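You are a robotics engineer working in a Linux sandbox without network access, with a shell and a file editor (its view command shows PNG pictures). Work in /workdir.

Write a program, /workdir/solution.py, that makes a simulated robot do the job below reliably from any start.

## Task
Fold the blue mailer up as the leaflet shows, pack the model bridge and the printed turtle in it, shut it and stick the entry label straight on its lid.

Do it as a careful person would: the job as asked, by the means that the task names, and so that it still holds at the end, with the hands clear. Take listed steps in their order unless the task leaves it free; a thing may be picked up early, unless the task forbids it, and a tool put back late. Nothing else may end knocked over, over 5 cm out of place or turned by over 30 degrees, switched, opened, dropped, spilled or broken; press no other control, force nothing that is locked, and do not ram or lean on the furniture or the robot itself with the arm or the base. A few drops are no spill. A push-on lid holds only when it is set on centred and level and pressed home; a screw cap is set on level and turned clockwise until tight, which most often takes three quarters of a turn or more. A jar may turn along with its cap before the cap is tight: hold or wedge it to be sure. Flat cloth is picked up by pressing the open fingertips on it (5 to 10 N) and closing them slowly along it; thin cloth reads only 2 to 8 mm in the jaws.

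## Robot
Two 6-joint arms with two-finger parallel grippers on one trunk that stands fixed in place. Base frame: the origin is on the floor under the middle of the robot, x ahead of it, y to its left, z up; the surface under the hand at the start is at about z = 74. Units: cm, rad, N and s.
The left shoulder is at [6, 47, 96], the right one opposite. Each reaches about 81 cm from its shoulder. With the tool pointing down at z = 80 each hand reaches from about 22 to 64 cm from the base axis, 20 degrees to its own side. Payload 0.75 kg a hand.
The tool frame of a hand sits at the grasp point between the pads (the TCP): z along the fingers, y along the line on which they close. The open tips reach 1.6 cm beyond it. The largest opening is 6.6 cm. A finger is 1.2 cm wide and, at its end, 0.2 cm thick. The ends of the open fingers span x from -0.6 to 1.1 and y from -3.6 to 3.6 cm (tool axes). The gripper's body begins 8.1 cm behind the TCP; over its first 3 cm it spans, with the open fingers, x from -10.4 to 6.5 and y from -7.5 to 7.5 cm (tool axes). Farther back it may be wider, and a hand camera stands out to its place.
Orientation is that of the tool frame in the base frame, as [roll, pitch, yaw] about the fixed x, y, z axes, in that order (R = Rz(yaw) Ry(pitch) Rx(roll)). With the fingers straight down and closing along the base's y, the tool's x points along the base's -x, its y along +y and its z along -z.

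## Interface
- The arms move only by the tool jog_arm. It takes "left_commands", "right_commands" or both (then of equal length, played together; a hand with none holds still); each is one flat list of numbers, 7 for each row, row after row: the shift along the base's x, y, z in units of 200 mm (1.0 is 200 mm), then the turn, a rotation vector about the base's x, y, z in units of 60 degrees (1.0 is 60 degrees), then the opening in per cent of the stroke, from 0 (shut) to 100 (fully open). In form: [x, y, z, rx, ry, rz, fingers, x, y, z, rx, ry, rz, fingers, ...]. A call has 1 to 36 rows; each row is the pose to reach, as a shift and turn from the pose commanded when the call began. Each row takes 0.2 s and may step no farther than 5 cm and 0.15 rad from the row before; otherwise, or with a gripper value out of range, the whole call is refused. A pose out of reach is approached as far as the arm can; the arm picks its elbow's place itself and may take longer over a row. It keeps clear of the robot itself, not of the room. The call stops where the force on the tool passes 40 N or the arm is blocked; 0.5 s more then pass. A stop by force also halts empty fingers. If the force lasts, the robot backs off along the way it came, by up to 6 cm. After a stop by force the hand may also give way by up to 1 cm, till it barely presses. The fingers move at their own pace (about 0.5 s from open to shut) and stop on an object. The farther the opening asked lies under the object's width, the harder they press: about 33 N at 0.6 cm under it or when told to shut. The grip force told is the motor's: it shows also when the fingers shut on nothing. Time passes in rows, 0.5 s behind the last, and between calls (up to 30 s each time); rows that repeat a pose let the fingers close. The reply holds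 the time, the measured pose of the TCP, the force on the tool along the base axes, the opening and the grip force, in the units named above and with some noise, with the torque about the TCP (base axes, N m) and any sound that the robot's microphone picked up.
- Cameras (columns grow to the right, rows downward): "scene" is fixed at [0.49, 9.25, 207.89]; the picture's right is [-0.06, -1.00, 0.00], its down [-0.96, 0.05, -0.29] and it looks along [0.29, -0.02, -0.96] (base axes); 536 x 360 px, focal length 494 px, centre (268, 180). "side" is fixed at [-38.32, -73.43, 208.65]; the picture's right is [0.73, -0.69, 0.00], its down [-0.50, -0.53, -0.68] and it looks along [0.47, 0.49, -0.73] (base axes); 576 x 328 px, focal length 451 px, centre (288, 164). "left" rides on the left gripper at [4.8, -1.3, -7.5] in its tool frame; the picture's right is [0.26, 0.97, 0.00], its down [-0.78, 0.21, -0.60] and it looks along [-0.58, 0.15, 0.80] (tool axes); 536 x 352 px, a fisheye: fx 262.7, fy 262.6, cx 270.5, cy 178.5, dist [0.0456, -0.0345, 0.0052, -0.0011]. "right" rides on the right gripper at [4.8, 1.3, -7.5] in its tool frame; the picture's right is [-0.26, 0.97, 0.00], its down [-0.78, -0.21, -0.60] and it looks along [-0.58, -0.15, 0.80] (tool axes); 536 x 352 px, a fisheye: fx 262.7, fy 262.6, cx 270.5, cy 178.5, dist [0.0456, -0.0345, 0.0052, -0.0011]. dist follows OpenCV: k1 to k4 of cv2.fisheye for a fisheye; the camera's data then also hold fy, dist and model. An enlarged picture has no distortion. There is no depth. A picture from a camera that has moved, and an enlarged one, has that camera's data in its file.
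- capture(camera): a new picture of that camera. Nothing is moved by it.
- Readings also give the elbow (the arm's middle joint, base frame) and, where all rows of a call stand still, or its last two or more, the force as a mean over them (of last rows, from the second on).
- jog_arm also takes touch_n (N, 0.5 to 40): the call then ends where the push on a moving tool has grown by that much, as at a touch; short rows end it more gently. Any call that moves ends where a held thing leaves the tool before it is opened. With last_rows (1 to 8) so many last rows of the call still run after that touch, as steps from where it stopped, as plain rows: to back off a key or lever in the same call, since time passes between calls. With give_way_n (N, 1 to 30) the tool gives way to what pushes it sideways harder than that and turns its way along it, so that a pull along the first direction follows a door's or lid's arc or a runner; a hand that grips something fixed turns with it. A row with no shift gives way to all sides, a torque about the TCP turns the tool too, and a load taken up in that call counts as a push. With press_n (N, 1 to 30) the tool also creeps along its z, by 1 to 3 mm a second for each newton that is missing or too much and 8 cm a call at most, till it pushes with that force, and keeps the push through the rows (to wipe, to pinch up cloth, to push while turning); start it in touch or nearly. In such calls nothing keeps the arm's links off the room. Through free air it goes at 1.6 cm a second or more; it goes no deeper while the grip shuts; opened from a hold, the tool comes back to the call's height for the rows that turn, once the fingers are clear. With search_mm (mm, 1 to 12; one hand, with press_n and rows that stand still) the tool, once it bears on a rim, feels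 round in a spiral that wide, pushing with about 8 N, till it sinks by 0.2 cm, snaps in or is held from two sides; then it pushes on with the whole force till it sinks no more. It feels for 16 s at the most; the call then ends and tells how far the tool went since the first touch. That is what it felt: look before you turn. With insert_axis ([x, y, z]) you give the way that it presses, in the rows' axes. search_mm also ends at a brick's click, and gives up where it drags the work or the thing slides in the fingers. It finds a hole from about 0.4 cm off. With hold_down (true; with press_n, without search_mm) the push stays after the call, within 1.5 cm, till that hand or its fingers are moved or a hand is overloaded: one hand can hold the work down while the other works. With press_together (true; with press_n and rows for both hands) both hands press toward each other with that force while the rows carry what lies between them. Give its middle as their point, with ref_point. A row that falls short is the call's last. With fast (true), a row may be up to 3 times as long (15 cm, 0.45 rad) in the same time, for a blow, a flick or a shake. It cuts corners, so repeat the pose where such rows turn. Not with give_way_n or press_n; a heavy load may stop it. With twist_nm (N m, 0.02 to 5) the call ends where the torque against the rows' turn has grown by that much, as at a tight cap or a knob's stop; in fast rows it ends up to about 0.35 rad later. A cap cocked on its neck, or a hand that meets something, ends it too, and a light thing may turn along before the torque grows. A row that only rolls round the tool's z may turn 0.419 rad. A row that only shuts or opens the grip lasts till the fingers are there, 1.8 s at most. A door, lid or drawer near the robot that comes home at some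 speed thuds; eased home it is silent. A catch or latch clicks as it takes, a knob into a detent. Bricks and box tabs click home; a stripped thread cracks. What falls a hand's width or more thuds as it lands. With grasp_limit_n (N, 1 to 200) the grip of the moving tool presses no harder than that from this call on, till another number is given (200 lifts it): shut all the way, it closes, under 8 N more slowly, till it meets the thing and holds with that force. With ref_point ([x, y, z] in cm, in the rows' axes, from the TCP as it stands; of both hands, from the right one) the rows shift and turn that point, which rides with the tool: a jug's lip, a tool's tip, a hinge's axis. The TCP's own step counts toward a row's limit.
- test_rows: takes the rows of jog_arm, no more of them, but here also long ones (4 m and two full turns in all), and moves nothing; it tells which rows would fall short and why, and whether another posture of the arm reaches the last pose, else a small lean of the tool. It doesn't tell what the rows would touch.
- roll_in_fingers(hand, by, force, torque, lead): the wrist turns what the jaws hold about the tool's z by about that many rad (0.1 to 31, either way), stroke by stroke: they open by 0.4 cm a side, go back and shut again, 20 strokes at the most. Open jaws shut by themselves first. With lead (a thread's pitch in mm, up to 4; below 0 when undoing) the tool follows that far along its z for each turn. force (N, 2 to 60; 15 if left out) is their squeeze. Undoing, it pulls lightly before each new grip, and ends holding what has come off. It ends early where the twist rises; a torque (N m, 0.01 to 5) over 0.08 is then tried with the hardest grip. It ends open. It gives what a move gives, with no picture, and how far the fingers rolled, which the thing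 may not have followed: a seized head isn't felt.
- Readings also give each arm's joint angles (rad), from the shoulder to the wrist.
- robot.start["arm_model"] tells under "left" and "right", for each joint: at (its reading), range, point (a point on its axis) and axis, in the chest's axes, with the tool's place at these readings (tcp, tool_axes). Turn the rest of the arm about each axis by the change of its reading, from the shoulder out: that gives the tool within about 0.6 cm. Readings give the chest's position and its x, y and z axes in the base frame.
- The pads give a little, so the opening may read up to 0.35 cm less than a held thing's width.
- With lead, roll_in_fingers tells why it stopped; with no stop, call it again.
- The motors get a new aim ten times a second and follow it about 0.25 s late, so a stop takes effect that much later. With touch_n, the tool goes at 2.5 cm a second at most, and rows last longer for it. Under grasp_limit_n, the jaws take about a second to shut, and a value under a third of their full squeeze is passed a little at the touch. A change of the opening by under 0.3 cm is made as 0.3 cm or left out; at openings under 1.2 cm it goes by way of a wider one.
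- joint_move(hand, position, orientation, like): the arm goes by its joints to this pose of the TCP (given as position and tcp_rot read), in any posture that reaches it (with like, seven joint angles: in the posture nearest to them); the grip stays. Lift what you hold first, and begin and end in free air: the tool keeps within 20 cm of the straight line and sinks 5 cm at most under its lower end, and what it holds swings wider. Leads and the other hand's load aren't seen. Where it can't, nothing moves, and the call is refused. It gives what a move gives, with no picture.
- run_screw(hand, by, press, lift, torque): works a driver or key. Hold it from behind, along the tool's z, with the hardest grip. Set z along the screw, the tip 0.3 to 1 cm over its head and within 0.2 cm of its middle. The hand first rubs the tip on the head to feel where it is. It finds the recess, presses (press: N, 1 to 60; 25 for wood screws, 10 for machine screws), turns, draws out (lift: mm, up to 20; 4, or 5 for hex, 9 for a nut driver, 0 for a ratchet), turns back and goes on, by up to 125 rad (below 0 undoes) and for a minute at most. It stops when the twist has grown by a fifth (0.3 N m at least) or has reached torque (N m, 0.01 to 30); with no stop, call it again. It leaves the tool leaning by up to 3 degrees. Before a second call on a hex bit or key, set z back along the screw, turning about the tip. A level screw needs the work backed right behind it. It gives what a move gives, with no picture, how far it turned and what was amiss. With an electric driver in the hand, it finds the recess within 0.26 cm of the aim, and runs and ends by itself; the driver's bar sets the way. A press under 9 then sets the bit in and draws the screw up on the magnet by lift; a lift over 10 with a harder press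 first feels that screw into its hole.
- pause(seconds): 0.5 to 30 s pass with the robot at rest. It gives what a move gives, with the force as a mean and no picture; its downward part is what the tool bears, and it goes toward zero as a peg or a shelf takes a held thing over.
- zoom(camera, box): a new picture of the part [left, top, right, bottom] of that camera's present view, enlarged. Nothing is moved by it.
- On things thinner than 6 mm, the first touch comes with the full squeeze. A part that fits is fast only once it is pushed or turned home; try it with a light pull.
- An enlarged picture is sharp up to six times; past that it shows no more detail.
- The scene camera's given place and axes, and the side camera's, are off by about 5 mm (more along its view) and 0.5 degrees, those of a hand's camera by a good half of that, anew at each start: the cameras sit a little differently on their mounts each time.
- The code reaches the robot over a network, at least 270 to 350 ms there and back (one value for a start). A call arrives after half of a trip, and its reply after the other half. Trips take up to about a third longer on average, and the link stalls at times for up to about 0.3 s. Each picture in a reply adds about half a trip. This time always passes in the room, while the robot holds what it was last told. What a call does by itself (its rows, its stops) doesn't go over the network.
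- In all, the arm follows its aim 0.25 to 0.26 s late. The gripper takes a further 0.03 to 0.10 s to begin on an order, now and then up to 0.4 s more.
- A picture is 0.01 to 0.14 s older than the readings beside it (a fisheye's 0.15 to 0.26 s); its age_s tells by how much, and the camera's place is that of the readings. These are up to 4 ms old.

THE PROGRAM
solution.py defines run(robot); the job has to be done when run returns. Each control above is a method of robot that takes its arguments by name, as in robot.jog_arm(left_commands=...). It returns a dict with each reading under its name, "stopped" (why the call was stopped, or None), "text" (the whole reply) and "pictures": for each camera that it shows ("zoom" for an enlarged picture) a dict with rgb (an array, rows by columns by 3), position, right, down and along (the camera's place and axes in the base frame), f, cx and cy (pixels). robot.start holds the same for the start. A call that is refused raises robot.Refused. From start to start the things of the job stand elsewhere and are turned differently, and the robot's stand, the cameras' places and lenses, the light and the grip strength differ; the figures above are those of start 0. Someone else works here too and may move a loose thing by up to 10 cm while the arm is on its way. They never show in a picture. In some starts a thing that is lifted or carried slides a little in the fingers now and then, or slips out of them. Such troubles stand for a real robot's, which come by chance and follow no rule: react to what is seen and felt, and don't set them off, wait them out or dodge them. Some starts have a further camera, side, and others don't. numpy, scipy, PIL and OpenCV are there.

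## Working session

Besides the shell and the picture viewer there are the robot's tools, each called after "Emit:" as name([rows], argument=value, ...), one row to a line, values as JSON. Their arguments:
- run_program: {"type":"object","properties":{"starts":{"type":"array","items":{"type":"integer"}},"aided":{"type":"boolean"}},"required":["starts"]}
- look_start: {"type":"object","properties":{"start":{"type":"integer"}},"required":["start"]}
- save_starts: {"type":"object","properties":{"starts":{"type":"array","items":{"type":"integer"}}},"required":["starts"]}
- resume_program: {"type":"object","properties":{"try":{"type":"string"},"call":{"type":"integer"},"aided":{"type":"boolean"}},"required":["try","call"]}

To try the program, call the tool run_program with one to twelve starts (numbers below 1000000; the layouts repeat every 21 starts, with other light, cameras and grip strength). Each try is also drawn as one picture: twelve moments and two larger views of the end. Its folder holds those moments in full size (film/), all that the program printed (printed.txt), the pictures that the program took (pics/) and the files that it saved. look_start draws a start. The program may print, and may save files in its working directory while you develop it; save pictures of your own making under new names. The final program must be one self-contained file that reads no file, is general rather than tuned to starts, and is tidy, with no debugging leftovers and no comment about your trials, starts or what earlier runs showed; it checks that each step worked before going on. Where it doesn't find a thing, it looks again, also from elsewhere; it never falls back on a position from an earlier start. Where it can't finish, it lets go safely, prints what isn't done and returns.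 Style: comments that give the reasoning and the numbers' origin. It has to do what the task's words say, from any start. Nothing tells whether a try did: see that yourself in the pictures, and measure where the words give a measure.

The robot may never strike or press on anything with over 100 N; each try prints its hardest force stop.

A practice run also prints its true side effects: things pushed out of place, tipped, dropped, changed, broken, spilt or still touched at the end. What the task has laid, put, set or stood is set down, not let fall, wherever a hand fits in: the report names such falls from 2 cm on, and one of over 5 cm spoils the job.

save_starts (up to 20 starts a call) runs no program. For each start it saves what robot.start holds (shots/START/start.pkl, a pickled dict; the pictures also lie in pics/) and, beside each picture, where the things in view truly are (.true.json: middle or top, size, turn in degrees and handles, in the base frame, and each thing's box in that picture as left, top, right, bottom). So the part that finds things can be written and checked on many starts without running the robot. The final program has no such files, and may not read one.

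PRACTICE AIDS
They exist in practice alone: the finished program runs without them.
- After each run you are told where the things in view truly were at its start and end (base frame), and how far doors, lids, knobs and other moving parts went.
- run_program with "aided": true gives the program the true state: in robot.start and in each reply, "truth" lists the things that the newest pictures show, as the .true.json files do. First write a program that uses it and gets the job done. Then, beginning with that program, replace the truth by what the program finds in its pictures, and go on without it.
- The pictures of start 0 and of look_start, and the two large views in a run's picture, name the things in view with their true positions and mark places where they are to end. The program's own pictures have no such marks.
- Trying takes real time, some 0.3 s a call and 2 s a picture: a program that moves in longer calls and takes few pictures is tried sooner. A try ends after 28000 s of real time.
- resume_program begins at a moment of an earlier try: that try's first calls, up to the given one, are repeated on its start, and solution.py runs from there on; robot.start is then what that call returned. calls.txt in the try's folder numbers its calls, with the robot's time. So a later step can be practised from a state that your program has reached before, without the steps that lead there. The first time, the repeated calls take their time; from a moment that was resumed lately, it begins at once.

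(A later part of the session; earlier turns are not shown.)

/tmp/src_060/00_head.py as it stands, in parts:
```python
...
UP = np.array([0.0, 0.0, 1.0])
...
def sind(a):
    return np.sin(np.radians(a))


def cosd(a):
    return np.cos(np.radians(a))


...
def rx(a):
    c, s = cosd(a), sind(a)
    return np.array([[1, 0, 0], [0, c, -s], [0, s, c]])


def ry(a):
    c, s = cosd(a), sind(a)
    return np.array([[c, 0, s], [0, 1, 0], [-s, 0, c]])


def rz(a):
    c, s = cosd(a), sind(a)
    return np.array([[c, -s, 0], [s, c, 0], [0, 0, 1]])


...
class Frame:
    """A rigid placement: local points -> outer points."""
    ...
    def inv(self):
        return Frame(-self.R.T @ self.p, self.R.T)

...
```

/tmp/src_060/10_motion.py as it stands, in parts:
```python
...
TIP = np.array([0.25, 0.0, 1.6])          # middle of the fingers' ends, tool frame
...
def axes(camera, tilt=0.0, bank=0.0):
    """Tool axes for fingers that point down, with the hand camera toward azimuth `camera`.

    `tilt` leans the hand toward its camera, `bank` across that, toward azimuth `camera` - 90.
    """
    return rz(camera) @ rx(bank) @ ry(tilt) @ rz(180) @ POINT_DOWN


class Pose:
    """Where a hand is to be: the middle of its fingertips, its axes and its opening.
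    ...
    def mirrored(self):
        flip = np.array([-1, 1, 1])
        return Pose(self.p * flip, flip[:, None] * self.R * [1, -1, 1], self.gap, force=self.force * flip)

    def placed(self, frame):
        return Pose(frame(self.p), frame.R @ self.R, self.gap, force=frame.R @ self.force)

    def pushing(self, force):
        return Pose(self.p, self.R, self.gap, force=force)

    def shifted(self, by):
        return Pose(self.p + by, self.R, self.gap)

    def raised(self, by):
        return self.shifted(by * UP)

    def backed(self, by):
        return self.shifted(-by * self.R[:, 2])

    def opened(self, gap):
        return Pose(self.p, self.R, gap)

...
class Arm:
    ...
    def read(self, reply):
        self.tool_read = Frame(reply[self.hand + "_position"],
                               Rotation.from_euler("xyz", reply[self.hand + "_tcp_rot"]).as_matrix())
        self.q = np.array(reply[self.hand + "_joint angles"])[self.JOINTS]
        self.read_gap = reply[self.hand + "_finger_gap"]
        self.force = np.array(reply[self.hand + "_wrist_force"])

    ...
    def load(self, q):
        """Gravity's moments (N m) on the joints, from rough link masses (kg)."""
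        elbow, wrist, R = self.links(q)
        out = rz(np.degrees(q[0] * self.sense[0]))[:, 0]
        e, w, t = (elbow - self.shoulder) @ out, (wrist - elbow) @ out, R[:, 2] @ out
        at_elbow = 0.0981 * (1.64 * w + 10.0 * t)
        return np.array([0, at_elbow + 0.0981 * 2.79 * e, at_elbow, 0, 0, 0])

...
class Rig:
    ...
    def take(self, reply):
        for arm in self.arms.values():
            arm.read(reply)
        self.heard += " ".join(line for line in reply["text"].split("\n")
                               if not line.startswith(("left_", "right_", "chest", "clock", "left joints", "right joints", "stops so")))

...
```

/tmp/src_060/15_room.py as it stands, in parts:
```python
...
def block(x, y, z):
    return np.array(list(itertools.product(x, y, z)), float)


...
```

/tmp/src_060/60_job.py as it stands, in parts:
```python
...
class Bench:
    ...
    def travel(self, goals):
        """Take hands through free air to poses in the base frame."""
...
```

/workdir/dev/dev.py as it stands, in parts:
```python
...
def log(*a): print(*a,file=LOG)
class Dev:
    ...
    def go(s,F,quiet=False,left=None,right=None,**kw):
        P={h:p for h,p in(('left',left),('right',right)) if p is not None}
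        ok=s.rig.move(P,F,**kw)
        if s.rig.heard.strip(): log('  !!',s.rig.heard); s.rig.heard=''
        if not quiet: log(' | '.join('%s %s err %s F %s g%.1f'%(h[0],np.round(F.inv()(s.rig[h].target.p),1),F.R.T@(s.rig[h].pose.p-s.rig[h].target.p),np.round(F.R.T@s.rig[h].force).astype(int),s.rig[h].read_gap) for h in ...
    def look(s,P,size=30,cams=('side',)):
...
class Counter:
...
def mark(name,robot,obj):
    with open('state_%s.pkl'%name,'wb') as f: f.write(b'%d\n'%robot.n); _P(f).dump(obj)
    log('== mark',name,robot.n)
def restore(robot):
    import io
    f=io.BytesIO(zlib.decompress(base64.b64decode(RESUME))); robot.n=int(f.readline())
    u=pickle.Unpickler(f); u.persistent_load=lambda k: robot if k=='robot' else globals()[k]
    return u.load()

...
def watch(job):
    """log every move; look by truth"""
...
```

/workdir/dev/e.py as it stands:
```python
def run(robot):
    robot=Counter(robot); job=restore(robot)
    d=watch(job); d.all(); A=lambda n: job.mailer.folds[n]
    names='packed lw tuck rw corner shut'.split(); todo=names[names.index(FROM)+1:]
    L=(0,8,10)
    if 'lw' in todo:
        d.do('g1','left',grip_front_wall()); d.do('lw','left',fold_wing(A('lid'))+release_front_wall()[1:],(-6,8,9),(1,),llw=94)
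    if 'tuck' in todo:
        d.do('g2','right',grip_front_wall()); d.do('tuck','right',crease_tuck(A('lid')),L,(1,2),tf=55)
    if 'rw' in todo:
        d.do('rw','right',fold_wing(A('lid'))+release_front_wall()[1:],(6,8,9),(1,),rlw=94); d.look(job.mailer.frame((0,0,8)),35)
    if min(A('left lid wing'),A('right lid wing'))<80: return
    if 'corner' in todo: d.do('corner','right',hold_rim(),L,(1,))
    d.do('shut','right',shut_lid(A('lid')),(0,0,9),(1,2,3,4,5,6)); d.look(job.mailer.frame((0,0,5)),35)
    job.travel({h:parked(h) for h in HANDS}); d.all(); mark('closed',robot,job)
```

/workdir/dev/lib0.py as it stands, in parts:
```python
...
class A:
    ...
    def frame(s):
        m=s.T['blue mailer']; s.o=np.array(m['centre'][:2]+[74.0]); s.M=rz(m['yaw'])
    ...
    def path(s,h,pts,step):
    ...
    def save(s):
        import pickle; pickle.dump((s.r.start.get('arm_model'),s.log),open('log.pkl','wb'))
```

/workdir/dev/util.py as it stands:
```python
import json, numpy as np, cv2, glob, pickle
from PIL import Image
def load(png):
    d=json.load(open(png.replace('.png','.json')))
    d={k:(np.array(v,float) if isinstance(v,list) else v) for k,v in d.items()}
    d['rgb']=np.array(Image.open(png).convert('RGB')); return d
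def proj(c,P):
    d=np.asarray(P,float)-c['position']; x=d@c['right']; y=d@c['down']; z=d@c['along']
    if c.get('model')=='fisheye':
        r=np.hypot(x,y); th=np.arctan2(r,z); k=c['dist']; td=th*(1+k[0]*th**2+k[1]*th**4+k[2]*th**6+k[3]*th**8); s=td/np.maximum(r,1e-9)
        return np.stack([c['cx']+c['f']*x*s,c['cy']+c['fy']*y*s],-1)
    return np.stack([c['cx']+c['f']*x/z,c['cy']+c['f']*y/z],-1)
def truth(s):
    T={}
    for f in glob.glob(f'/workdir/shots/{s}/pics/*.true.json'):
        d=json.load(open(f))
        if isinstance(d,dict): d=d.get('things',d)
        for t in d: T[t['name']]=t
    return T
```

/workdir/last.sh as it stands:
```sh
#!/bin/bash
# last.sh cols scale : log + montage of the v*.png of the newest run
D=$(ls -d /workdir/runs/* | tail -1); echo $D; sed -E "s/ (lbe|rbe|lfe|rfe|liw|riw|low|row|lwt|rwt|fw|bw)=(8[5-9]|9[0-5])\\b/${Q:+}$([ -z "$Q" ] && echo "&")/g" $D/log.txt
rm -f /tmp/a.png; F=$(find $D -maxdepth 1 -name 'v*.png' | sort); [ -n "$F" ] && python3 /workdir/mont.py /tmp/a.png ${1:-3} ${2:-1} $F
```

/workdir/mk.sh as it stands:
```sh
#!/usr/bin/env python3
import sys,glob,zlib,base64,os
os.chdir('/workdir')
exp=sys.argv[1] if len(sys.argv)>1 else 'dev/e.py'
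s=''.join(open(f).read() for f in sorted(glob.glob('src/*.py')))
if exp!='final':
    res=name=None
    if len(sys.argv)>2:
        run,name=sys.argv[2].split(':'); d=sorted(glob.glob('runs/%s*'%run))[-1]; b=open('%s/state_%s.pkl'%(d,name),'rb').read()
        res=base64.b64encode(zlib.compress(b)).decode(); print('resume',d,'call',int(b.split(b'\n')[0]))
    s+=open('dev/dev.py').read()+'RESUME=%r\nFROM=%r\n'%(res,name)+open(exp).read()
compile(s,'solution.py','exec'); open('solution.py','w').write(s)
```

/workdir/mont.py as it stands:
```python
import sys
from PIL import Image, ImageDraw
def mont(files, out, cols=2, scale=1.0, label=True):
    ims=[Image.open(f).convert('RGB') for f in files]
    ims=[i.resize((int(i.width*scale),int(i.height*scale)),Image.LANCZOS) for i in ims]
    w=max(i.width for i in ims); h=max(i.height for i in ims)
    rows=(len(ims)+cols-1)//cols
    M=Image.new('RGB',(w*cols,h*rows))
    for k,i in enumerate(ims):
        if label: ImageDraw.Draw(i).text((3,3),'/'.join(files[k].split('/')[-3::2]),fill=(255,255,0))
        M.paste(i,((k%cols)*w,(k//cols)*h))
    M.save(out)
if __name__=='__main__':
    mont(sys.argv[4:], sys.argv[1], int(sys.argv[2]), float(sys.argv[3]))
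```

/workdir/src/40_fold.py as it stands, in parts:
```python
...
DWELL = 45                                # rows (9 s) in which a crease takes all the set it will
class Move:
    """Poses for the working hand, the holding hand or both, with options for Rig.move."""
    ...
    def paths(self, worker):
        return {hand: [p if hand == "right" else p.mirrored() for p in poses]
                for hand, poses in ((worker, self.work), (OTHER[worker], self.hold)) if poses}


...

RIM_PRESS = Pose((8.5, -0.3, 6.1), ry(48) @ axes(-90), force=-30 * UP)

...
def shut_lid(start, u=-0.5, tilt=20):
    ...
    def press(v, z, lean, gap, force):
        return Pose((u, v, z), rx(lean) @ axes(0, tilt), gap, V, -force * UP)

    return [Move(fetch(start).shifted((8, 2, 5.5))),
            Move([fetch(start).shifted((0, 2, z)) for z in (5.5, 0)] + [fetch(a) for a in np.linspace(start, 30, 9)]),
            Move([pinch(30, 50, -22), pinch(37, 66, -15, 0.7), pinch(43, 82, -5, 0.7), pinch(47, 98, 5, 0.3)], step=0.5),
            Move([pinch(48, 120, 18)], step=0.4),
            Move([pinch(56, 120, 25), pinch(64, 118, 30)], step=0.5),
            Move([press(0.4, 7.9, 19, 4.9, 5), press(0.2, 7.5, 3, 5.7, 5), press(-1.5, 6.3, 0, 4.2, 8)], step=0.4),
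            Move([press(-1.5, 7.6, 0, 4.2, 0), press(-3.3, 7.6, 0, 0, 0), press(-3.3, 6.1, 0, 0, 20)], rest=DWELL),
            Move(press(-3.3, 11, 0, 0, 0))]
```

```bash
cd /workdir
python3 - <<'E'
s=open('src/40_fold.py').read()
s=s.replace("RIM_PRESS = Pose((8.5, -0.3, 6.1), ry(48) @ axes(-90), force=-30 * UP)","RIM_PRESS = Pose((8.25, -0.3, 6.3), ry(70) @ axes(-90), force=-28 * UP)")
s=s.replace('''            Move(press(-3.3, 11, 0, 0, 0))]''','''            Move(hold=[RIM_PRESS.raised(0.3), RIM_PRESS.raised(1).backed(3)]),
            Move(press(-3.3, 11, 0, 0, 0))]''').replace("press(-3.3, 6.1, 0, 0, 20)], rest=DWELL)","press(-3.3, 6.1, 0, 0, 10)], rest=DWELL // 3)")
open('src/40_fold.py','w').write(s)
E
cat > dev/e_lid.py < dev/e.py
cat >> dev/e.py <<'E'
    d.truth(); t=d.T['entry label']; LF=Frame(t['centre'],rz(t['yaw'])); log(t)
    d.look(LF.p,18,('scene','side'))
    job.things['feeder']=LF(block((-6,6),(-1.1,10.7),(-7.5,0)))
    def grip(pitch,psi,gap,at=(0,-1.9,0)): return Pose(at,rx(-pitch)@rz(psi)@rx(90)@axes(0),gap)
    g=grip(14,20,3)
    job.travel({'right':g.backed(5).placed(LF)}); d.look(LF.p,18,('right',))
    d.go(LF,right=g,rest=2); d.look(LF.p,18,('right',)); mark('atlabel',robot,job)
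    d.go(LF,right=g.opened(0),rest=4); 
    for y in (2,4,7):
        d.go(LF,right=g.opened(0).shifted((0,-y,y*.25)),step=.4); d.truth(); log(d.T['entry label']); d.look(LF((0,-y,0)),18,('right','side'))
    mark('got',robot,job)
E
./mk.sh dev/e.py 061:rw && OMP_NUM_THREADS=1 python3 dev/dry.py 12 36.3 0 -89; python3 - <<'E'
import sys; sys.path.insert(0,'/workdir/dev')
import util
for s in range(20):
    T=util.truth(s); print(s,*[(T[n]['centre'][:2],T[n]['yaw']) if n in T else None for n in('entry label','blue mailer','model bridge','printed turtle')])
print(T['entry label'])
E
```

```text
resume runs/061_start12 call 304
dry ok 57 s
0 ([48.7, -19.2], -116.0) ([30.5, 4.3], -100.0) ([44.1, 23.2], -120.0) ([40.2, 38.0], 129.0)
1 ([49.6, -11.8], -110.0) ([43.6, 2.9], 15.0) ([54.3, 33.3], -18.0) ([37.1, 40.2], -168.0)
2 ([46.4, -38.0], -69.0) ([39.9, -11.1], -96.0) ([57.7, 14.9], -53.0) ([26.2, 13.3], -51.0)
3 ([37.4, -26.1], -115.0) ([35.5, 7.8], -142.0) ([29.6, 33.8], -147.0) ([44.0, 40.8], 110.0)
4 ([47.4, -31.0], -101.0) ([45.4, 3.9], 81.0) ([53.3, 28.5], 171.0) ([45.9, 39.2], 91.0)
5 ([43.3, -12.6], -79.0) ([38.4, 15.2], 102.0) ([47.6, 39.3], 4.0) ([21.9, 32.7], -99.0)
6 ([38.9, -32.6], -86.0) ([24.8, 0.6], -90.0) ([27.5, 27.4], -2.0) ([38.5, 21.4], 166.0)
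7 ([31.0, -26.4], -70.0) ([26.9, 1.6], -100.0) ([47.2, 17.5], -147.0) ([47.4, 34.8], 142.0)
8 ([48.6, -34.1], -99.0) ([40.7, -3.6], -110.0) ([57.1, 11.9], 65.0) ([36.7, 25.0], 46.0)
9 ([45.0, -37.3], -105.0) ([30.5, -18.1], -100.0) ([42.2, 13.6], -140.0) ([24.5, 15.7], -97.0)
10 ([46.9, -26.0], -79.0) ([35.6, 1.7], -108.0) ([33.8, 29.3], 72.0) ([47.7, 27.5], 117.0)
11 ([47.5, -19.5], -125.0) ([42.2, 7.8], 46.0) ([53.2, 36.7], 54.0) ([62.5, 12.3], -155.0)
12 ([61.0, -20.6], -99.0) ([38.9, 7.0], -106.0) ([53.2, 34.7], 105.0) ([43.7, 44.1], 39.0)
13 ([47.8, -35.9], -108.0) ([29.8, -9.0], -75.0) ([44.5, 15.3], 132.0) ([46.8, 26.4], -13.0)
14 ([35.6, -25.5], -111.0) ([37.8, 12.0], -172.0) ([35.0, 44.9], 100.0) ([24.5, 37.9], -34.0)
15 ([45.5, -19.0], -125.0) ([31.4, 3.0], -90.0) ([40.3, 29.0], 64.0) ([52.0, 28.6], -155.0)
16 ([45.3, -29.4], -119.0) ([33.4, -4.8], -92.0) ([43.3, 13.5], -117.0) ([46.2, 24.2], -172.0)
17 ([54.4, -20.8], -79.0) ([39.4, 3.1], -65.0) ([64.3, 27.1], -36.0) ([34.6, 30.2], -130.0)
18 ([46.5, -22.8], -66.0) ([39.8, 17.8], -107.0) ([55.5, 33.5], -151.0) ([40.5, 44.3], -52.0)
19 ([50.8, -24.1], -113.0) ([36.9, 4.8], -91.0) ([38.9, 35.0], 71.0) ([52.4, 36.6], 14.0)
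{'name': 'entry label', 'centre': [50.8, -24.1, 81.5], 'size': [6.0, 7.0, 0.0], 'yaw': -113.0, 'tilt': 0, 'foot_top_z': [81.5, 81.6], 'box': [5, 94, 29, 124]}
```

Emit:
resume_program(try="061_start12", call=304, aided=true)

```text
start 12: the program ran to its end; ended at 717 s after 54 calls; force stops 0; side effects: cp label is still touched; picture: runs/065_start12/film.png
truly, at the start (base frame, cm): blue mailer middle [38.9, 7.0, 74.1], turned -106.0 degrees; model bridge middle [53.2, 34.7, 74.9], turned 105.0 degrees; blue mailer inside top [39.3, 6.9, 74.3], turned -106.0 degrees; printed turtle middle [43.7, 44.1, 74.8], turned 39.0 degrees; entry label middle [61.0, -20.6, 81.5], turned -99.0 degrees; blue mailer left inner wall middle [43.9, 24.3, 74.1], turned to -0.0 degrees (shut 90.0, open 0.0); blue mailer left wall top middle [43.1, 21.3, 74.1], turned to -0.0 degrees (shut 90.0, open 0.0); blue mailer left front ear middle [34.8, 19.1, 74.1], turned to -0.0 degrees (shut 90.0, open 0.0); blue mailer right front ear middle [28.9, -1.0, 74.1], turned to -0.0 degrees (shut 90.0, open 0.0); blue mailer left outer wall middle [42.2, 18.2, 74.1], turned to -0.0 degrees (shut 90.0, open 0.0); blue mailer right outer wall middle [35.6, -4.2, 74.1], turned to -0.0 degrees (shut 90.0, open 0.0); blue mailer right wall top middle [34.7, -7.3, 74.1], turned to -0.0 degrees (shut 90.0, open 0.0); blue mailer right inner wall middle [33.9, -10.3, 74.1], turned to -0.0 degrees (shut 90.0, open 0.0); blue mailer front wall middle [31.7, 9.1, 74.1], turned to 0.0 degrees (shut 90.0, open 0.0); blue mailer right back ear middle [43.0, -5.1, 74.1], turned to 0.0 degrees (shut 90.0, open 0.0); blue mailer left back ear middle [48.9, 15.0, 74.1], turned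 to 0.0 degrees (shut 90.0, open 0.0)
truly, at the end (base frame, cm): blue mailer middle [36.2, 0.3, 74.1], turned -90.0 degrees; model bridge middle [36.0, 2.7, 75.2], turned 92.0 degrees; blue mailer inside top [36.6, 0.3, 74.3], turned -90.0 degrees; printed turtle middle [36.7, -3.7, 75.1], turned -2.0 degrees; entry label middle [54.1, -19.7, 82.6], turned -99.0 degrees; label feeder middle [65.7, -21.4, 77.7], turned -99.0 degrees; blue mailer right wall top middle [36.3, -8.3, 79.8], turned to 93.5 degrees (shut 90.0, open 0.0); blue mailer right outer wall middle [36.3, -8.6, 77.0], turned to 89.5 degrees (shut 90.0, open 0.0); blue mailer right lid wing middle [36.4, -7.5, 77.6], turned to 89.5 degrees (shut 90.0, open 0.0); blue mailer right inner wall middle [36.3, -7.9, 77.0], turned to 85.8 degrees (shut 90.0, open 0.0); blue mailer back wall middle [40.8, 0.3, 77.0], turned to 91.3 degrees (shut 90.0, open 0.0); blue mailer lid middle [36.3, 0.3, 79.6], turned to 91.5 degrees (shut 90.0, open 0.0); blue mailer tuck flap middle [31.9, 0.3, 76.9], turned to 88.1 degrees (shut 90.0, open 0.0); blue mailer front wall middle [31.6, 0.3, 77.0], turned to 89.1 degrees (shut 90.0, open 0.0); blue mailer left lid wing middle [36.4, 7.9, 77.6], turned to 91.7 degrees (shut 90.0, open 0.0); blue mailer left wall top middle [36.2, 8.8, 79.8], turned to 94.1 degrees (shut 90.0, open 0.0)
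truly, parts that move: blue mailer left inner wall turns from 90 (shut) to 0 (open) degrees: -0 at the start, -0 to 85.3 on the way, 85.2 at the end; blue mailer left wall top turns from 90 (shut) to 0 (open) degrees: -0 at the start, -0 to 94.9 on the way, 94.1 at the end; blue mailer left front ear turns from 90 (shut) to 0 (open) degrees: -0 at the start, -0 to 89.4 on the way, 89.4 at the end; blue mailer right front ear turns from 90 (shut) to 0 (open) degrees: -0 at the start, -0 to -0 on the way, -0 at the end; blue mailer left outer wall turns from 90 (shut) to 0 (open) degrees: -0 at the start, -0 to 89.6 on the way, 89.5 at the end; blue mailer right outer wall turns from 90 (shut) to 0 (open) degrees: -0 at the start, -0 to 89.5 on the way, 89.5 at the end; blue mailer right wall top turns from 90 (shut) to 0 (open) degrees: -0 at the start, -0 to 93.5 on the way, 93.5 at the end; blue mailer right inner wall turns from 90 (shut) to 0 (open) degrees: -0 at the start, -0 to 85.8 on the way, 85.8 at the end
```

```bash
cd /workdir && Q=1 ./last.sh 4 0.7
```

```text
/workdir/runs/065_start12
  S  [36.3, 0.1, 74.1] -89.0 0 llw=92 l=-51 rlw=90 tf=56
l [-8.2 -0.3  6.3] err [-0.1 -0.1 -0.2] F [ 1  1 20] g0.0
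  Z 1 [36.3, 0.1, 74.2] -89.0 1 llw=92 rlw=90
  S corner [36.3, 0.1, 74.2] -89.0 0 llw=92 l=-51 rlw=90 tf=56
== mark corner 315
r [-0.5 -2.1 13.7] err [-0.2 -0.6 -0.1] F [3 0 1] g6.4
  Z 1 [36.3, 0.2, 74.1] -89.0 0 llw=92 l=35 rlw=90 tf=56
r [-0.5 -1.4  8.9] err [ 0.3  0.4 -0.1] F [-9  3  0] g6.3
  Z 2 [36.3, 0.2, 74.1] -89.0 0 llw=92 l=46 rlw=90 tf=104
r [-0.5 -0.9  8.4] err [ 0.3  0.3 -0. ] F [-7  3 -2] g4.2
  Z 3 [36.2, 0.2, 74.1] -89.0 0 llw=92 l=45 rlw=90 tf=125
r [-0.5 -1.3  6.7] err [0.3 0.5 0.2] F [-2  0  6] g4.6
  Z 4 [36.2, 0.2, 74.1] -89.0 0 llw=92 l=59 rlw=90 tf=127
r [-0.5 -3.6  6.3] err [ 0.7  0.7 -0.3] F [1 2 7] g4.3
  Z 5 [36.2, 0.1, 74.1] -90.0 0 llw=92 l=92 tf=88
r [-0.5 -3.3  6.1] err [ 0.4 -0.3 -0.3] F [ 3 -1 18] g0.0
  Z 6 [36.2, 0.2, 74.1] -90.0 0 llw=92 l=92 rlw=90 tf=88
  S shut [36.2, 0.3, 74.1] -90.0 0 llw=92 l=92 rlw=90 tf=88
== mark shut 333
  S  [36.2, 0.3, 74.1] -90.0 0 llw=92 l=92 rlw=90 tf=88
== mark closed 338
  T  [36.2, 0.3, 74.1] -90.0 tilt 0 
{'name': 'entry label', 'centre': [61.0, -20.6, 81.5], 'size': [6.0, 7.0, 0.0], 'yaw': -99.0, 'tilt': 0, 'foot_top_z': [81.5, 81.6]}
r [ 0.  -1.9  0. ] err [0.03 0.08 0.13] F [ 4 -3  4] g2.9
== mark atlabel 345
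r [ 0.  -1.9  0. ] err [-0.03  0.03  0.07] F [ 3 -3  4] g0.0
r [-0.  -3.9  0.5] err [0.06 0.01 0.06] F [-4  4 -6] g0.0
  T  [36.2, 0.3, 74.1] -90.0 tilt 0 llw=92 l=92 rlw=90 tf=88
{'name': 'entry label', 'centre': [59.0, -20.4, 82.1], 'size': [6.0, 7.0, 0.0], 'yaw': -98.0, 'tilt': 7, 'foot_top_z': [81.5, 82.6]}
r [ 0.  -5.9  1. ] err [ 0.07  0.03 -0.06] F [-4  4 -5] g0.0
  T  [36.2, 0.3, 74.1] -90.0 tilt 0 llw=92 l=92 rlw=90 tf=88
{'name': 'entry label', 'centre': [57.1, -20.0, 82.3], 'size': [6.0, 7.0, 0.0], 'yaw': -99.0, 'tilt': 11, 'foot_top_z': [81.5, 83.0]}
r [ 0.  -8.9  1.7] err [ 0.21  0.12 -0.08] F [-3  3 -6] g0.0
  T  [36.2, 0.3, 74.1] -90.0 tilt 0 llw=92 l=92 rlw=90 tf=88
{'name': 'entry label', 'centre': [54.1, -19.7, 82.6], 'size': [6.0, 7.0, 0.0], 'yaw': -99.0, 'tilt': 18, 'foot_top_z': [81.5, 83.7]}
== mark got 358
```

View /tmp/a.png

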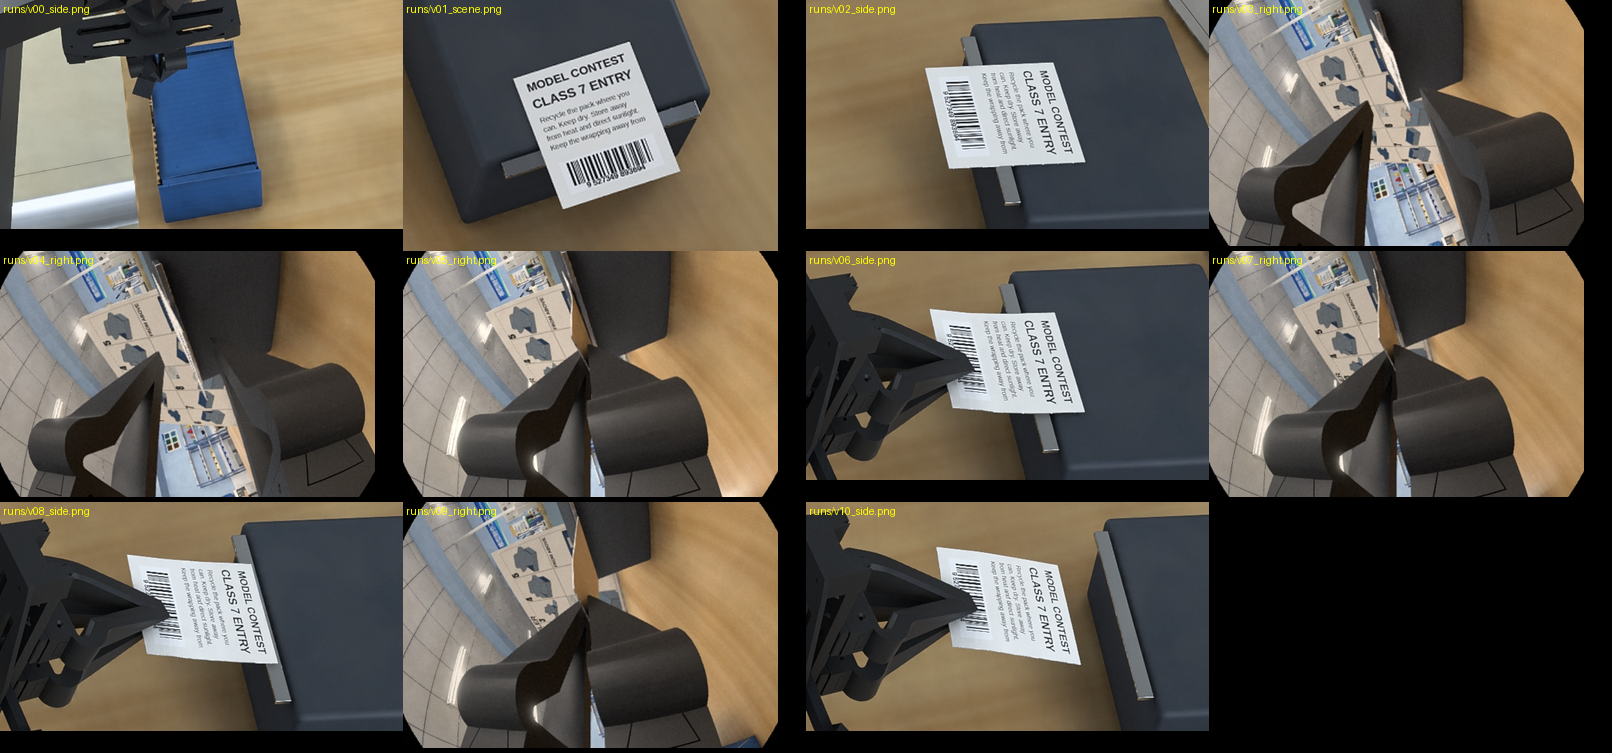

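```bash
cd /workdir
cat > src/45_label.py <<'E'
# ---------------------------------------------------------------- the label
# Label frame: x across it, y from its free (barcode) end into the feeder, origin in its middle.

LABEL_HALF = np.array([3.0, 3.5])
LABEL_ON_LID = Frame((1.5, 0.2, 5.85))


def label_grip(side, pitch, gap=0.0, y=-1.9, z=0.0):
    """Jaws over and under the label's free end, from `side` degrees right of straight on."""
    return Pose((0, y, z), rx(-pitch) @ rz(side) @ rx(90) @ axes(0), gap)


def take_label(side):
    """The hand is pitched just enough to keep its rail off the table."""
    pitch = np.degrees(np.arcsin(sind(12) / cosd(side)))
    grip = label_grip(side, pitch, 3)
    return [Move(grip.backed(4.5)),
            Move(grip, rest=2),
            Move(grip.opened(0), rest=4, grasp_limit_n=200),
            Move(grip.opened(0).shifted((0, -6, 2)), step=0.4)]


def lay_label(side):
    """Set the far end down and hold it there, so that the near end comes off the finger under it."""
    pitch = np.degrees(np.arcsin(sind(26) / cosd(side)))

    def held(slope):
        return label_grip(side, max(slope, pitch), 0, 3.5 - 5.4 * cosd(slope), 5.4 * sind(slope))

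    def free(back):
        return Pose(held(5).p - back * V, held(5).R, 1.4, -UP)

    press = Pose((0, 2.6, 0.2), axes(-90, -10), 2.6)
    return [Move(held(30).raised(2)),
            Move([held(a) for a in (30, 20, 12, 5)], step=0.3, rest=2),
            Move(hold=press.raised(3), swing=True, step=2),
            Move(hold=[press, press.pushing(-10 * UP)], step=0.5),
            Move(free(0), rest=3),
            Move(free(4), step=0.4),
            Move(hold=press.raised(2))]


E
cat > dev/e.py <<'E'
def run(robot):
    robot=Counter(robot); job=restore(robot)
    d=watch(job); d.all(); F=job.mailer.frame@LABEL_ON_LID
    Image.fromarray(robot.zoom(camera='scene',box=[150,0,400,110])['pictures']['zoom']['rgb']).save('leaf.png')
    ms=lay_label(20); job.travel({'right':ms[0].work[0].placed(F),'left':ms[2].hold[0].shifted((9,1,3)).mirrored().placed(F)}); mark('over',robot,job)
    for m in ms[1:]:
        d.go(F,**m.paths('right'),**m.options); d.truth(cams=('scene','side','left')); t=d.T.get('entry label'); log(F.inv()(t['centre']),t['yaw'],t['tilt'],t['foot_top_z']); d.look(F.p,18,('side',))
    mark('laid',robot,job)
E
./mk.sh dev/e.py 065:got && OMP_NUM_THREADS=1 python3 dev/dry.py 12 36.3 0 -89
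```

```text
resume runs/065_start12 call 358
line 1106 d.go(F,**m.paths('right'),**m.op | rail/platform 1.4@10/17
  File "/workdir/solution.py", line 1106, in run
    d.go(F,**m.paths('right'),**m.options); d.truth(cams=('scene','side','left')); t=d.T.get('entry label'); log(F.inv()(t['centre']),t['yaw'],t['tilt'],t['foot_top_z']); d.look(F.p,18,('side',))
    ~~~~^^^^^^^^^^^^^^^^^^^^^^^^^^^^^^^^^^
  File "/workdir/solution.py", line 1008, in go
    ok=s.rig.move(P,F,**kw)
 OutOfReach('the left arm does not reach [ 43.  -1. 104.]')
```

```bash
cd /workdir && sed -i 's/press = Pose((0, 2.6, 0.2), axes(-90, -10), 2.6)/press = Pose((0, 2.5, 0.2), axes(-90, -4, -25))/' src/45_label.py && ./mk.sh dev/e.py 065:got && OMP_NUM_THREADS=1 python3 dev/dry.py 12 36.3 0 -89
```

```text
resume runs/065_start12 call 358
line 1106 d.go(F,**m.paths('right'),**m.op | rail/platform 1.4@10/17
line 1106 d.go(F,**m.paths('right'),**m.op | rail/platform -1.1@9/10
line 1106 d.go(F,**m.paths('right'),**m.op | rail/platform -1.1@0/4
dry ok 19 s
```

```bash
cd /workdir && python3 - <<'E'
s=open('dev/e.py').read()
s=s.replace("    ms=lay_label(20);","""    d.truth(); t=d.T['entry label']; LF=Frame(t['centre'],rz(t['yaw'])); job.things['feeder']=LF(block((-6,6),(-1.1,10.7),(-7.5,0)))
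    ms=take_label(45); job.travel({'right':ms[0].work[0].placed(LF)})
    for m in ms[1:]: d.go(LF,**m.paths('right'),**m.options)
    d.look(LF((0,-5,0)),18,('side',))
    ms=lay_label(45);""")
open('dev/e.py','w').write(s)
s=open('src/45_label.py').read()
s=s.replace("y=-1.9","y=-2.3").replace("5.4 *","5.8 *").replace("Move(free(4)","Move(free(3)")
open('src/45_label.py','w').write(s)
E
./mk.sh dev/e.py 065:closed && OMP_NUM_THREADS=1 python3 dev/dry.py 12 36.3 0 -89
```

```text
resume runs/065_start12 call 338
line 1110 d.go(F,**m.paths('right'),**m.op | rail/platform 0.8@7/8
line 1110 d.go(F,**m.paths('right'),**m.op | rail/platform 0.8@0/4
dry ok 43 s
```

Emit:
resume_program(try="065_start12", call=338, aided=true)

```text
start 12: the program ran to its end; ended at 756 s after 45 calls; force stops 0; side effects: none; picture: runs/066_start12/film.png
truly, at the start (base frame, cm): blue mailer middle [38.9, 7.0, 74.1], turned -106.0 degrees; model bridge middle [53.2, 34.7, 74.9], turned 105.0 degrees; blue mailer inside top [39.3, 6.9, 74.3], turned -106.0 degrees; printed turtle middle [43.7, 44.1, 74.8], turned 39.0 degrees; entry label middle [61.0, -20.6, 81.5], turned -99.0 degrees; blue mailer left inner wall middle [43.9, 24.3, 74.1], turned to -0.0 degrees (shut 90.0, open 0.0); blue mailer left wall top middle [43.1, 21.3, 74.1], turned to -0.0 degrees (shut 90.0, open 0.0); blue mailer left front ear middle [34.8, 19.1, 74.1], turned to -0.0 degrees (shut 90.0, open 0.0); blue mailer right front ear middle [28.9, -1.0, 74.1], turned to -0.0 degrees (shut 90.0, open 0.0); blue mailer left outer wall middle [42.2, 18.2, 74.1], turned to -0.0 degrees (shut 90.0, open 0.0); blue mailer right outer wall middle [35.6, -4.2, 74.1], turned to -0.0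 degrees (shut 90.0, open 0.0); blue mailer right wall top middle [34.7, -7.3, 74.1], turned to -0.0 degrees (shut 90.0, open 0.0); blue mailer right inner wall middle [33.9, -10.3, 74.1], turned to -0.0 degrees (shut 90.0, open 0.0); blue mailer front wall middle [31.7, 9.1, 74.1], turned to 0.0 degrees (shut 90.0, open 0.0); blue mailer right back ear middle [43.0, -5.1, 74.1], turned to 0.0 degrees (shut 90.0, open 0.0); blue mailer left back ear middle [48.9, 15.0, 74.1], turned to 0.0 degrees (shut 90.0, open 0.0)
truly, at the end (base frame, cm): blue mailer inside top [36.5, 0.4, 74.3], turned -90.0 degrees; entry label middle [36.3, -0.8, 79.8], turned -89.0 degrees; blue mailer lid middle [36.2, 0.4, 79.6], turned to 91.5 degrees (shut 90.0, open 0.0); blue mailer front wall middle [31.4, 0.4, 77.0], turned to 89.3 degrees (shut 90.0, open 0.0); blue mailer tuck flap middle [31.7, 0.4, 76.9], turned to 88.0 degrees (shut 90.0, open 0.0); blue mailer back wall middle [40.7, 0.4, 77.0], turned to 91.1 degrees (shut 90.0, open 0.0); blue mailer right front ear middle [33.4, -8.1, 76.9], turned to 89.4 degrees (shut 90.0, open 0.0); blue mailer right wall top middle [36.1, -8.1, 79.8], turned to 93.5 degrees (shut 90.0, open 0.0); blue mailer right lid wing middle [36.3, -7.3, 77.6], turned to 89.5 degrees (shut 90.0, open 0.0); blue mailer right inner wall middle [36.1, -7.7, 77.0], turned to 85.8 degrees (shut 90.0, open 0.0); blue mailer right outer wall middle [36.1, -8.4, 77.0], turned to 89.5 degrees (shut 90.0, open 0.0); blue mailer left wall top middle [36.1, 8.9, 79.8], turned to 94.0 degrees (shut 90.0, open 0.0); blue mailer left lid wing middle [36.3, 8.0, 77.6], turned to 91.7 degrees (shut 90.0, open 0.0); blue mailer left inner wall middle [36.1, 8.5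, 77.0], turned to 85.2 degrees (shut 90.0, open 0.0); blue mailer left outer wall middle [36.1, 9.3, 77.0], turned to 89.5 degrees (shut 90.0, open 0.0); blue mailer left front ear middle [33.5, 8.9, 76.9], turned to 89.4 degrees (shut 90.0, open 0.0)
truly, parts that move: blue mailer left inner wall turns from 90 (shut) to 0 (open) degrees: -0 at the start, -0 to 85.3 on the way, 85.2 at the end; blue mailer left wall top turns from 90 (shut) to 0 (open) degrees: -0 at the start, -0 to 94.9 on the way, 94 at the end; blue mailer left front ear turns from 90 (shut) to 0 (open) degrees: -0 at the start, -0 to 89.4 on the way, 89.4 at the end; blue mailer right front ear turns from 90 (shut) to 0 (open) degrees: -0 at the start, -0 to 89.4 on the way, 89.4 at the end; blue mailer left outer wall turns from 90 (shut) to 0 (open) degrees: -0 at the start, -0 to 89.6 on the way, 89.5 at the end; blue mailer right outer wall turns from 90 (shut) to 0 (open) degrees: -0 at the start, -0 to 89.5 on the way, 89.5 at the end; blue mailer right wall top turns from 90 (shut) to 0 (open) degrees: -0 at the start, -0 to 93.5 on the way, 93.5 at the end; blue mailer right inner wall turns from 90 (shut) to 0 (open) degrees: -0 at the start, -0 to 85.8 on the way, 85.8 at the end
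```

```bash
cd /workdir && Q=1 ./last.sh 4 0.7; python3 mont.py /tmp/a.png 4 0.7 runs/066*/v*.png runs/066*/leaf.png
```

```text
/workdir/runs/066_start12
  S  [36.2, 0.3, 74.1] -90.0 0 llw=92 l=92 rlw=90 tf=88
  T  [36.2, 0.3, 74.1] -90.0 tilt 0 
r [ 0.  -2.3  0. ] err [0.05 0.01 0.13] F [ 3 -3  3] g2.9
r [-0.  -2.3  0. ] err [-0.    0.11  0.3 ] F [ 2 -4  4] g0.0
r [-0.  -8.3  2. ] err [0.06 0.1  0.03] F [-3  4 -7] g0.0
== mark over 353
r [ 0.  -2.3  0.5] err [-0.05  0.12  0.17] F [ 2 -1  4] g0.0
  T  [36.1, 0.4, 74.1] -90.0 tilt 0 llw=92 l=91 rlw=90 tf=88
[-0.4   0.1   0.65] -89.0 3 [79.7, 81.3]
l [0.  2.5 3.2] err [ 0.05 -0.29  0.03] F [-6 -6  2] g0.0
  T  [36.1, 0.4, 74.2] -90.0 tilt 0 llw=92 l=91 rlw=90 tf=88
[-0.4   0.1   0.65] -89.0 3 [79.8, 81.3]
l [-0.   2.5  0.2] err [ 0.15 -0.1   0.1 ] F [ 0  1 16] g0.0
  T  [36.1, 0.4, 74.1] -90.0 tilt 0 llw=92 l=92 rlw=90 tf=88
[-0.4   0.1   0.65] -89.0 3 [79.7, 81.2]
r [ 0.  -1.8  1.1] err [-0.04  0.1   0.19] F [-2  1 -5] g1.4
  T  [36.1, 0.4, 74.1] -90.0 tilt 0 llw=92 l=92 rlw=90 tf=88
[-0.4   0.1   0.65] -89.0 3 [79.7, 81.2]
r [-0.  -4.8  1.1] err [-0.03  0.05  0.2 ] F [-5  3 -6] g1.4
  T  [36.1, 0.4, 74.1] -90.0 tilt 0 llw=92 l=92 rlw=90 tf=88
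[-0.4  -0.1  -0.05] -89.0 3 [79.6, 80.0]
l [-0.   2.5  2.2] err [ 0.04 -0.22 -0.09] F [ 1 -1 -4] g0.0
  T  [36.1, 0.4, 74.1] -90.0 tilt 0 llw=92 l=92 rlw=90 tf=88
[-0.4  -0.1  -0.05] -89.0 3 [79.6, 80.0]
== mark laid 383
```

View /tmp/a.png

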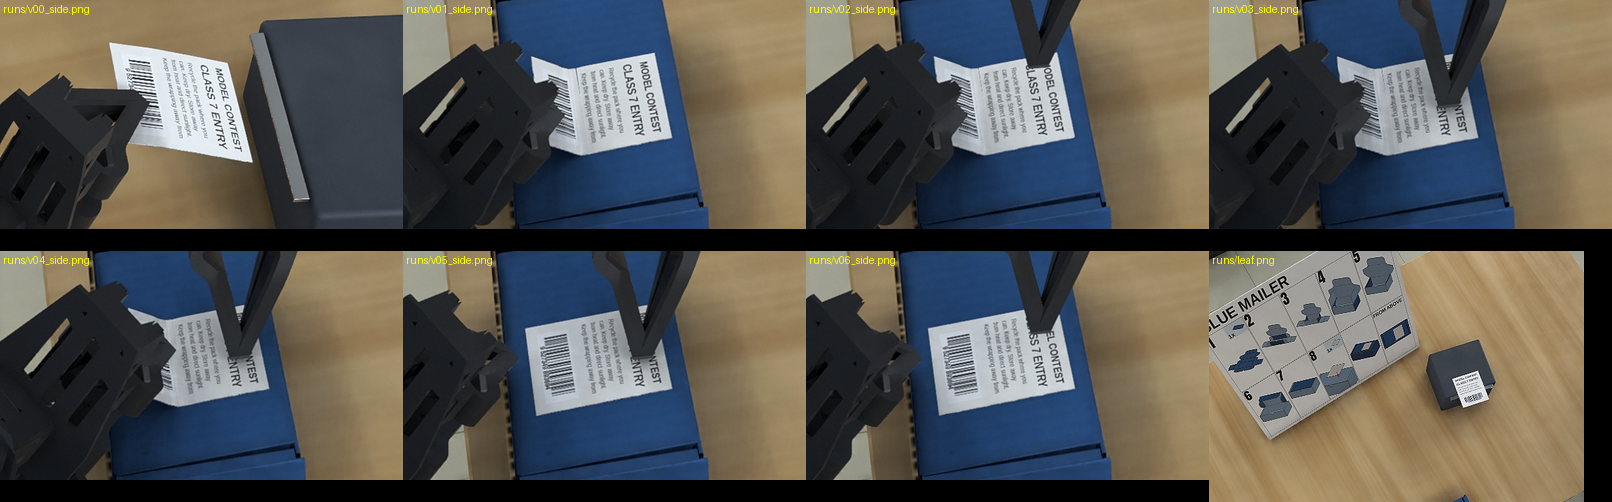

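```bash
cd /workdir
cp -r src /tmp/src_066; ls runs/00[1-4]*/ runs/00[1-4]*/pics | head -70
```

```text
runs/002_start0/:
calls.txt
film.png
printed.txt
solution.py

runs/003_start0/:
calls.txt
film
film.png
pics
printed.txt
solution.py

runs/003_start0/pics:
000_left.json
000_left.png
000_right.json
000_right.png
000_scene.json
000_scene.png
000_side.json
000_side.png
004_zoom.json
004_zoom.png
005_zoom.json
005_zoom.png
006_zoom.json
006_zoom.png
007_zoom.json
007_zoom.png
008_zoom.json
008_zoom.png
009_zoom.json
009_zoom.png
012_zoom.json
012_zoom.png
013_zoom.json
013_zoom.png
015_zoom.json
015_zoom.png
016_zoom.json
016_zoom.png
019_zoom.json
019_zoom.png
020_zoom.json
020_zoom.png
021_left.json
021_left.png

runs/004_start19/:
calls.txt
film
film.png
pics
printed.txt
solution.py
v00_side.png
v01_scene.png
v02_right.png
v03_side.png
v04_scene.png
v05_right.png
v06_side.png
v07_scene.png
v08_right.png

runs/004_start19/pics:
000_left.json
000_left.png
```

```bash
cd /workdir && python3 mont.py /tmp/a.png 3 0.75 runs/003_start0/pics/00[4-9]_zoom.png; cat runs/003_start0/pics/004_zoom.json runs/003_start0/pics/000_left.json; du -sh runs
```

```text
{"position": [0.49, 9.25, 207.89], "right": [-0.0557, -0.9984, 0.0], "down": [-0.9557, 0.0533, -0.2895], "along": [0.2891, -0.0161, -0.9572], "f": 1186.9, "cx": 239.2, "cy": 144.0, "age_s": 0.102}{"position": [33.76, 32.58, 107.71], "right": [-0.2541, 0.9671, 0.0081], "down": [0.784, 0.2011, 0.5873], "along": [0.5664, 0.1556, -0.8093], "f": 262.7, "cx": 270.5, "cy": 178.5, "fy": 262.6, "dist": [0.0456, -0.0345, 0.0052, -0.0011], "model": "fisheye", "age_s": 0.218}801M	runs
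```

View /tmp/a.png

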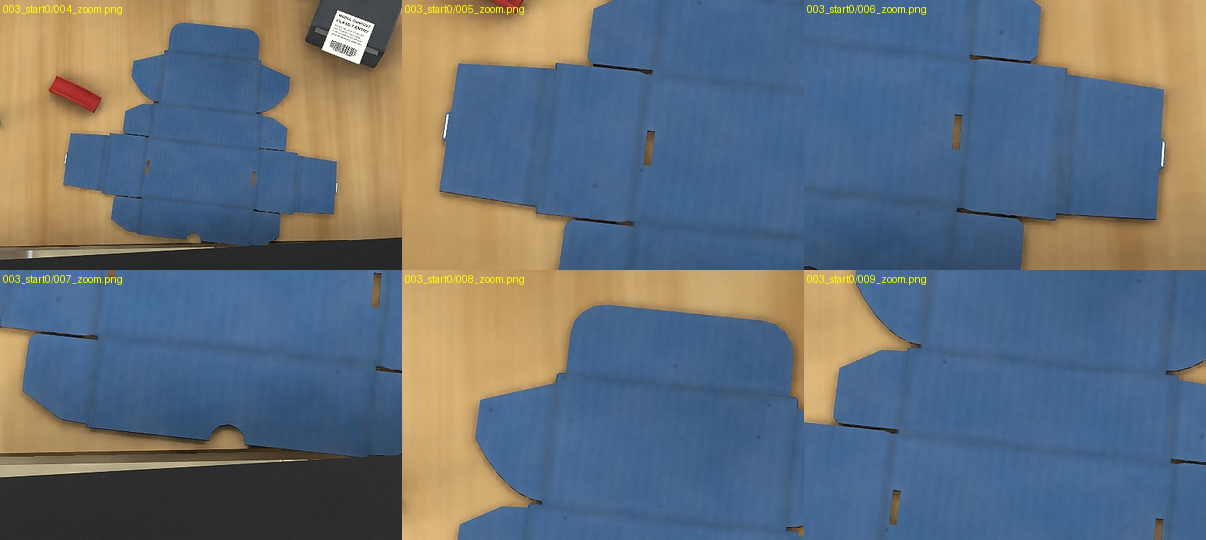

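```bash
cd /workdir && python3 mont.py /tmp/a.png 5 0.72 $(for i in $(seq 0 19); do echo shots/$i/pics/000_scene.png; done); python3 - <<'E'
import pickle,numpy as np,sys
sys.path.insert(0,'dev'); import util
for s in range(20):
    S=pickle.load(open(f'shots/{s}/start.pkl','rb')); c=S['pictures']['scene']; T=util.truth(s)
    print(s,S['chest position'],np.round(c['position']),c['rgb'].shape[:2],c['f'],c.get('model'),S['pictures']['left']['rgb'].shape[:2],S['pictures']['left'].get('model'),'side' in S['pictures'],T['blue mailer']['centre'][2],np.round(S['left_position']),np.round(S['right_position']))
print([n for n in T if 'blue' not in n])
E
```

```text
0 [0.01, -0.0, 95.99] [  0.   9. 208.] (360, 536) 494.5 None (352, 536) fisheye True 74.1 [ 39.  34. 100.] [ 29.  -4. 106.]
1 [0.02, 0.01, 95.99] [ 47.  23. 175.] (360, 536) 380.8 None (352, 536) fisheye True 74.1 [37. 26. 99.] [35. -3. 98.]
2 [0.01, -0.0, 95.99] [ -6. -24. 208.] (360, 536) 494.5 None (352, 536) fisheye True 74.1 [ 28.   6. 105.] [ 36. -21. 104.]
3 [0.0, 0.02, 96.01] [  4.  17. 175.] (360, 536) 339.9 None (352, 536) fisheye True 74.1 [40. 32. 98.] [35. -4. 97.]
4 [-0.0, -0.0, 96.0] [ 32.   7. 181.] (360, 536) 379.6 None (352, 536) fisheye True 74.1 [ 31.  17. 106.] [ 34. -10. 100.]
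5 [0.01, -0.01, 96.0] [ 12.  28. 174.] (360, 536) 327.8 None (352, 536) fisheye True 74.1 [ 33.  38. 102.] [ 29.  -2. 100.]
6 [0.0, 0.02, 95.99] [  9.  31. 210.] (360, 536) 431.1 None (352, 536) fisheye True 74.1 [ 35.  23. 100.] [ 28.  -6. 106.]
7 [0.01, 0.0, 96.01] [ 18.  -3. 177.] (360, 536) 313.0 None (352, 536) fisheye True 74.1 [ 47.  34. 100.] [ 34.  -9. 103.]
8 [-0.0, -0.01, 95.99] [ 15.  -3. 177.] (360, 536) 446.3 None (352, 536) fisheye True 74.1 [ 33.  13. 100.] [ 33. -14. 105.]
9 [0.01, 0.01, 96.01] [ 18. -21. 174.] (360, 536) 404.4 None (352, 536) fisheye True 74.1 [35.  0. 98.] [ 34. -24. 104.]
10 [0.0, 0.0, 96.0] [  2.  14. 208.] (360, 536) 494.5 None (352, 536) fisheye True 74.1 [48. 31. 97.] [ 34. -10. 100.]
11 [-0.0, 0.02, 96.01] [ 35.   5. 173.] (360, 536) 354.3 None (352, 536) fisheye True 74.1 [ 36.  21. 106.] [34. -7. 98.]
12 [0.02, 0.01, 95.99] [ 31.  16. 177.] (360, 536) 307.8 None (352, 536) fisheye True 74.1 [ 37.  32. 100.] [ 29.  -3. 104.]
13 [-0.01, -0.01, 96.01] [ 16.  -8. 173.] (360, 536) 331.2 None (352, 536) fisheye True 74.1 [ 28.   7. 107.] [ 35. -23. 107.]
14 [-0.02, -0.0, 95.99] [ 22.  11. 182.] (360, 536) 272.9 None (352, 536) fisheye True 74.1 [ 37.  42. 106.] [29.  3. 95.]
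15 [-0.01, -0.01, 96.01] [ 10.   6. 207.] (360, 536) 494.5 None (352, 536) fisheye True 74.1 [ 36.  30. 101.] [ 29.  -4. 108.]
16 [0.01, 0.01, 95.99] [ 19. -20. 172.] (360, 536) 351.2 None (352, 536) fisheye True 74.1 [ 32.  14. 103.] [ 37. -20. 101.]
17 [-0.01, 0.01, 96.0] [ 12. -19. 207.] (360, 536) 494.5 None (352, 536) fisheye True 74.1 [ 39.  22. 102.] [ 34. -10.  97.]
18 [0.01, -0.0, 96.0] [ 18.  22. 176.] (360, 536) 357.7 None (352, 536) fisheye True 74.1 [ 40.  37. 105.] [29.  1. 97.]
19 [0.01, 0.0, 96.0] [ 19.  -3. 173.] (360, 536) 414.6 None (352, 536) fisheye True 74.1 [ 35.  23. 107.] [ 34.  -8. 103.]
['model bridge', 'printed turtle', 'entry label']
```

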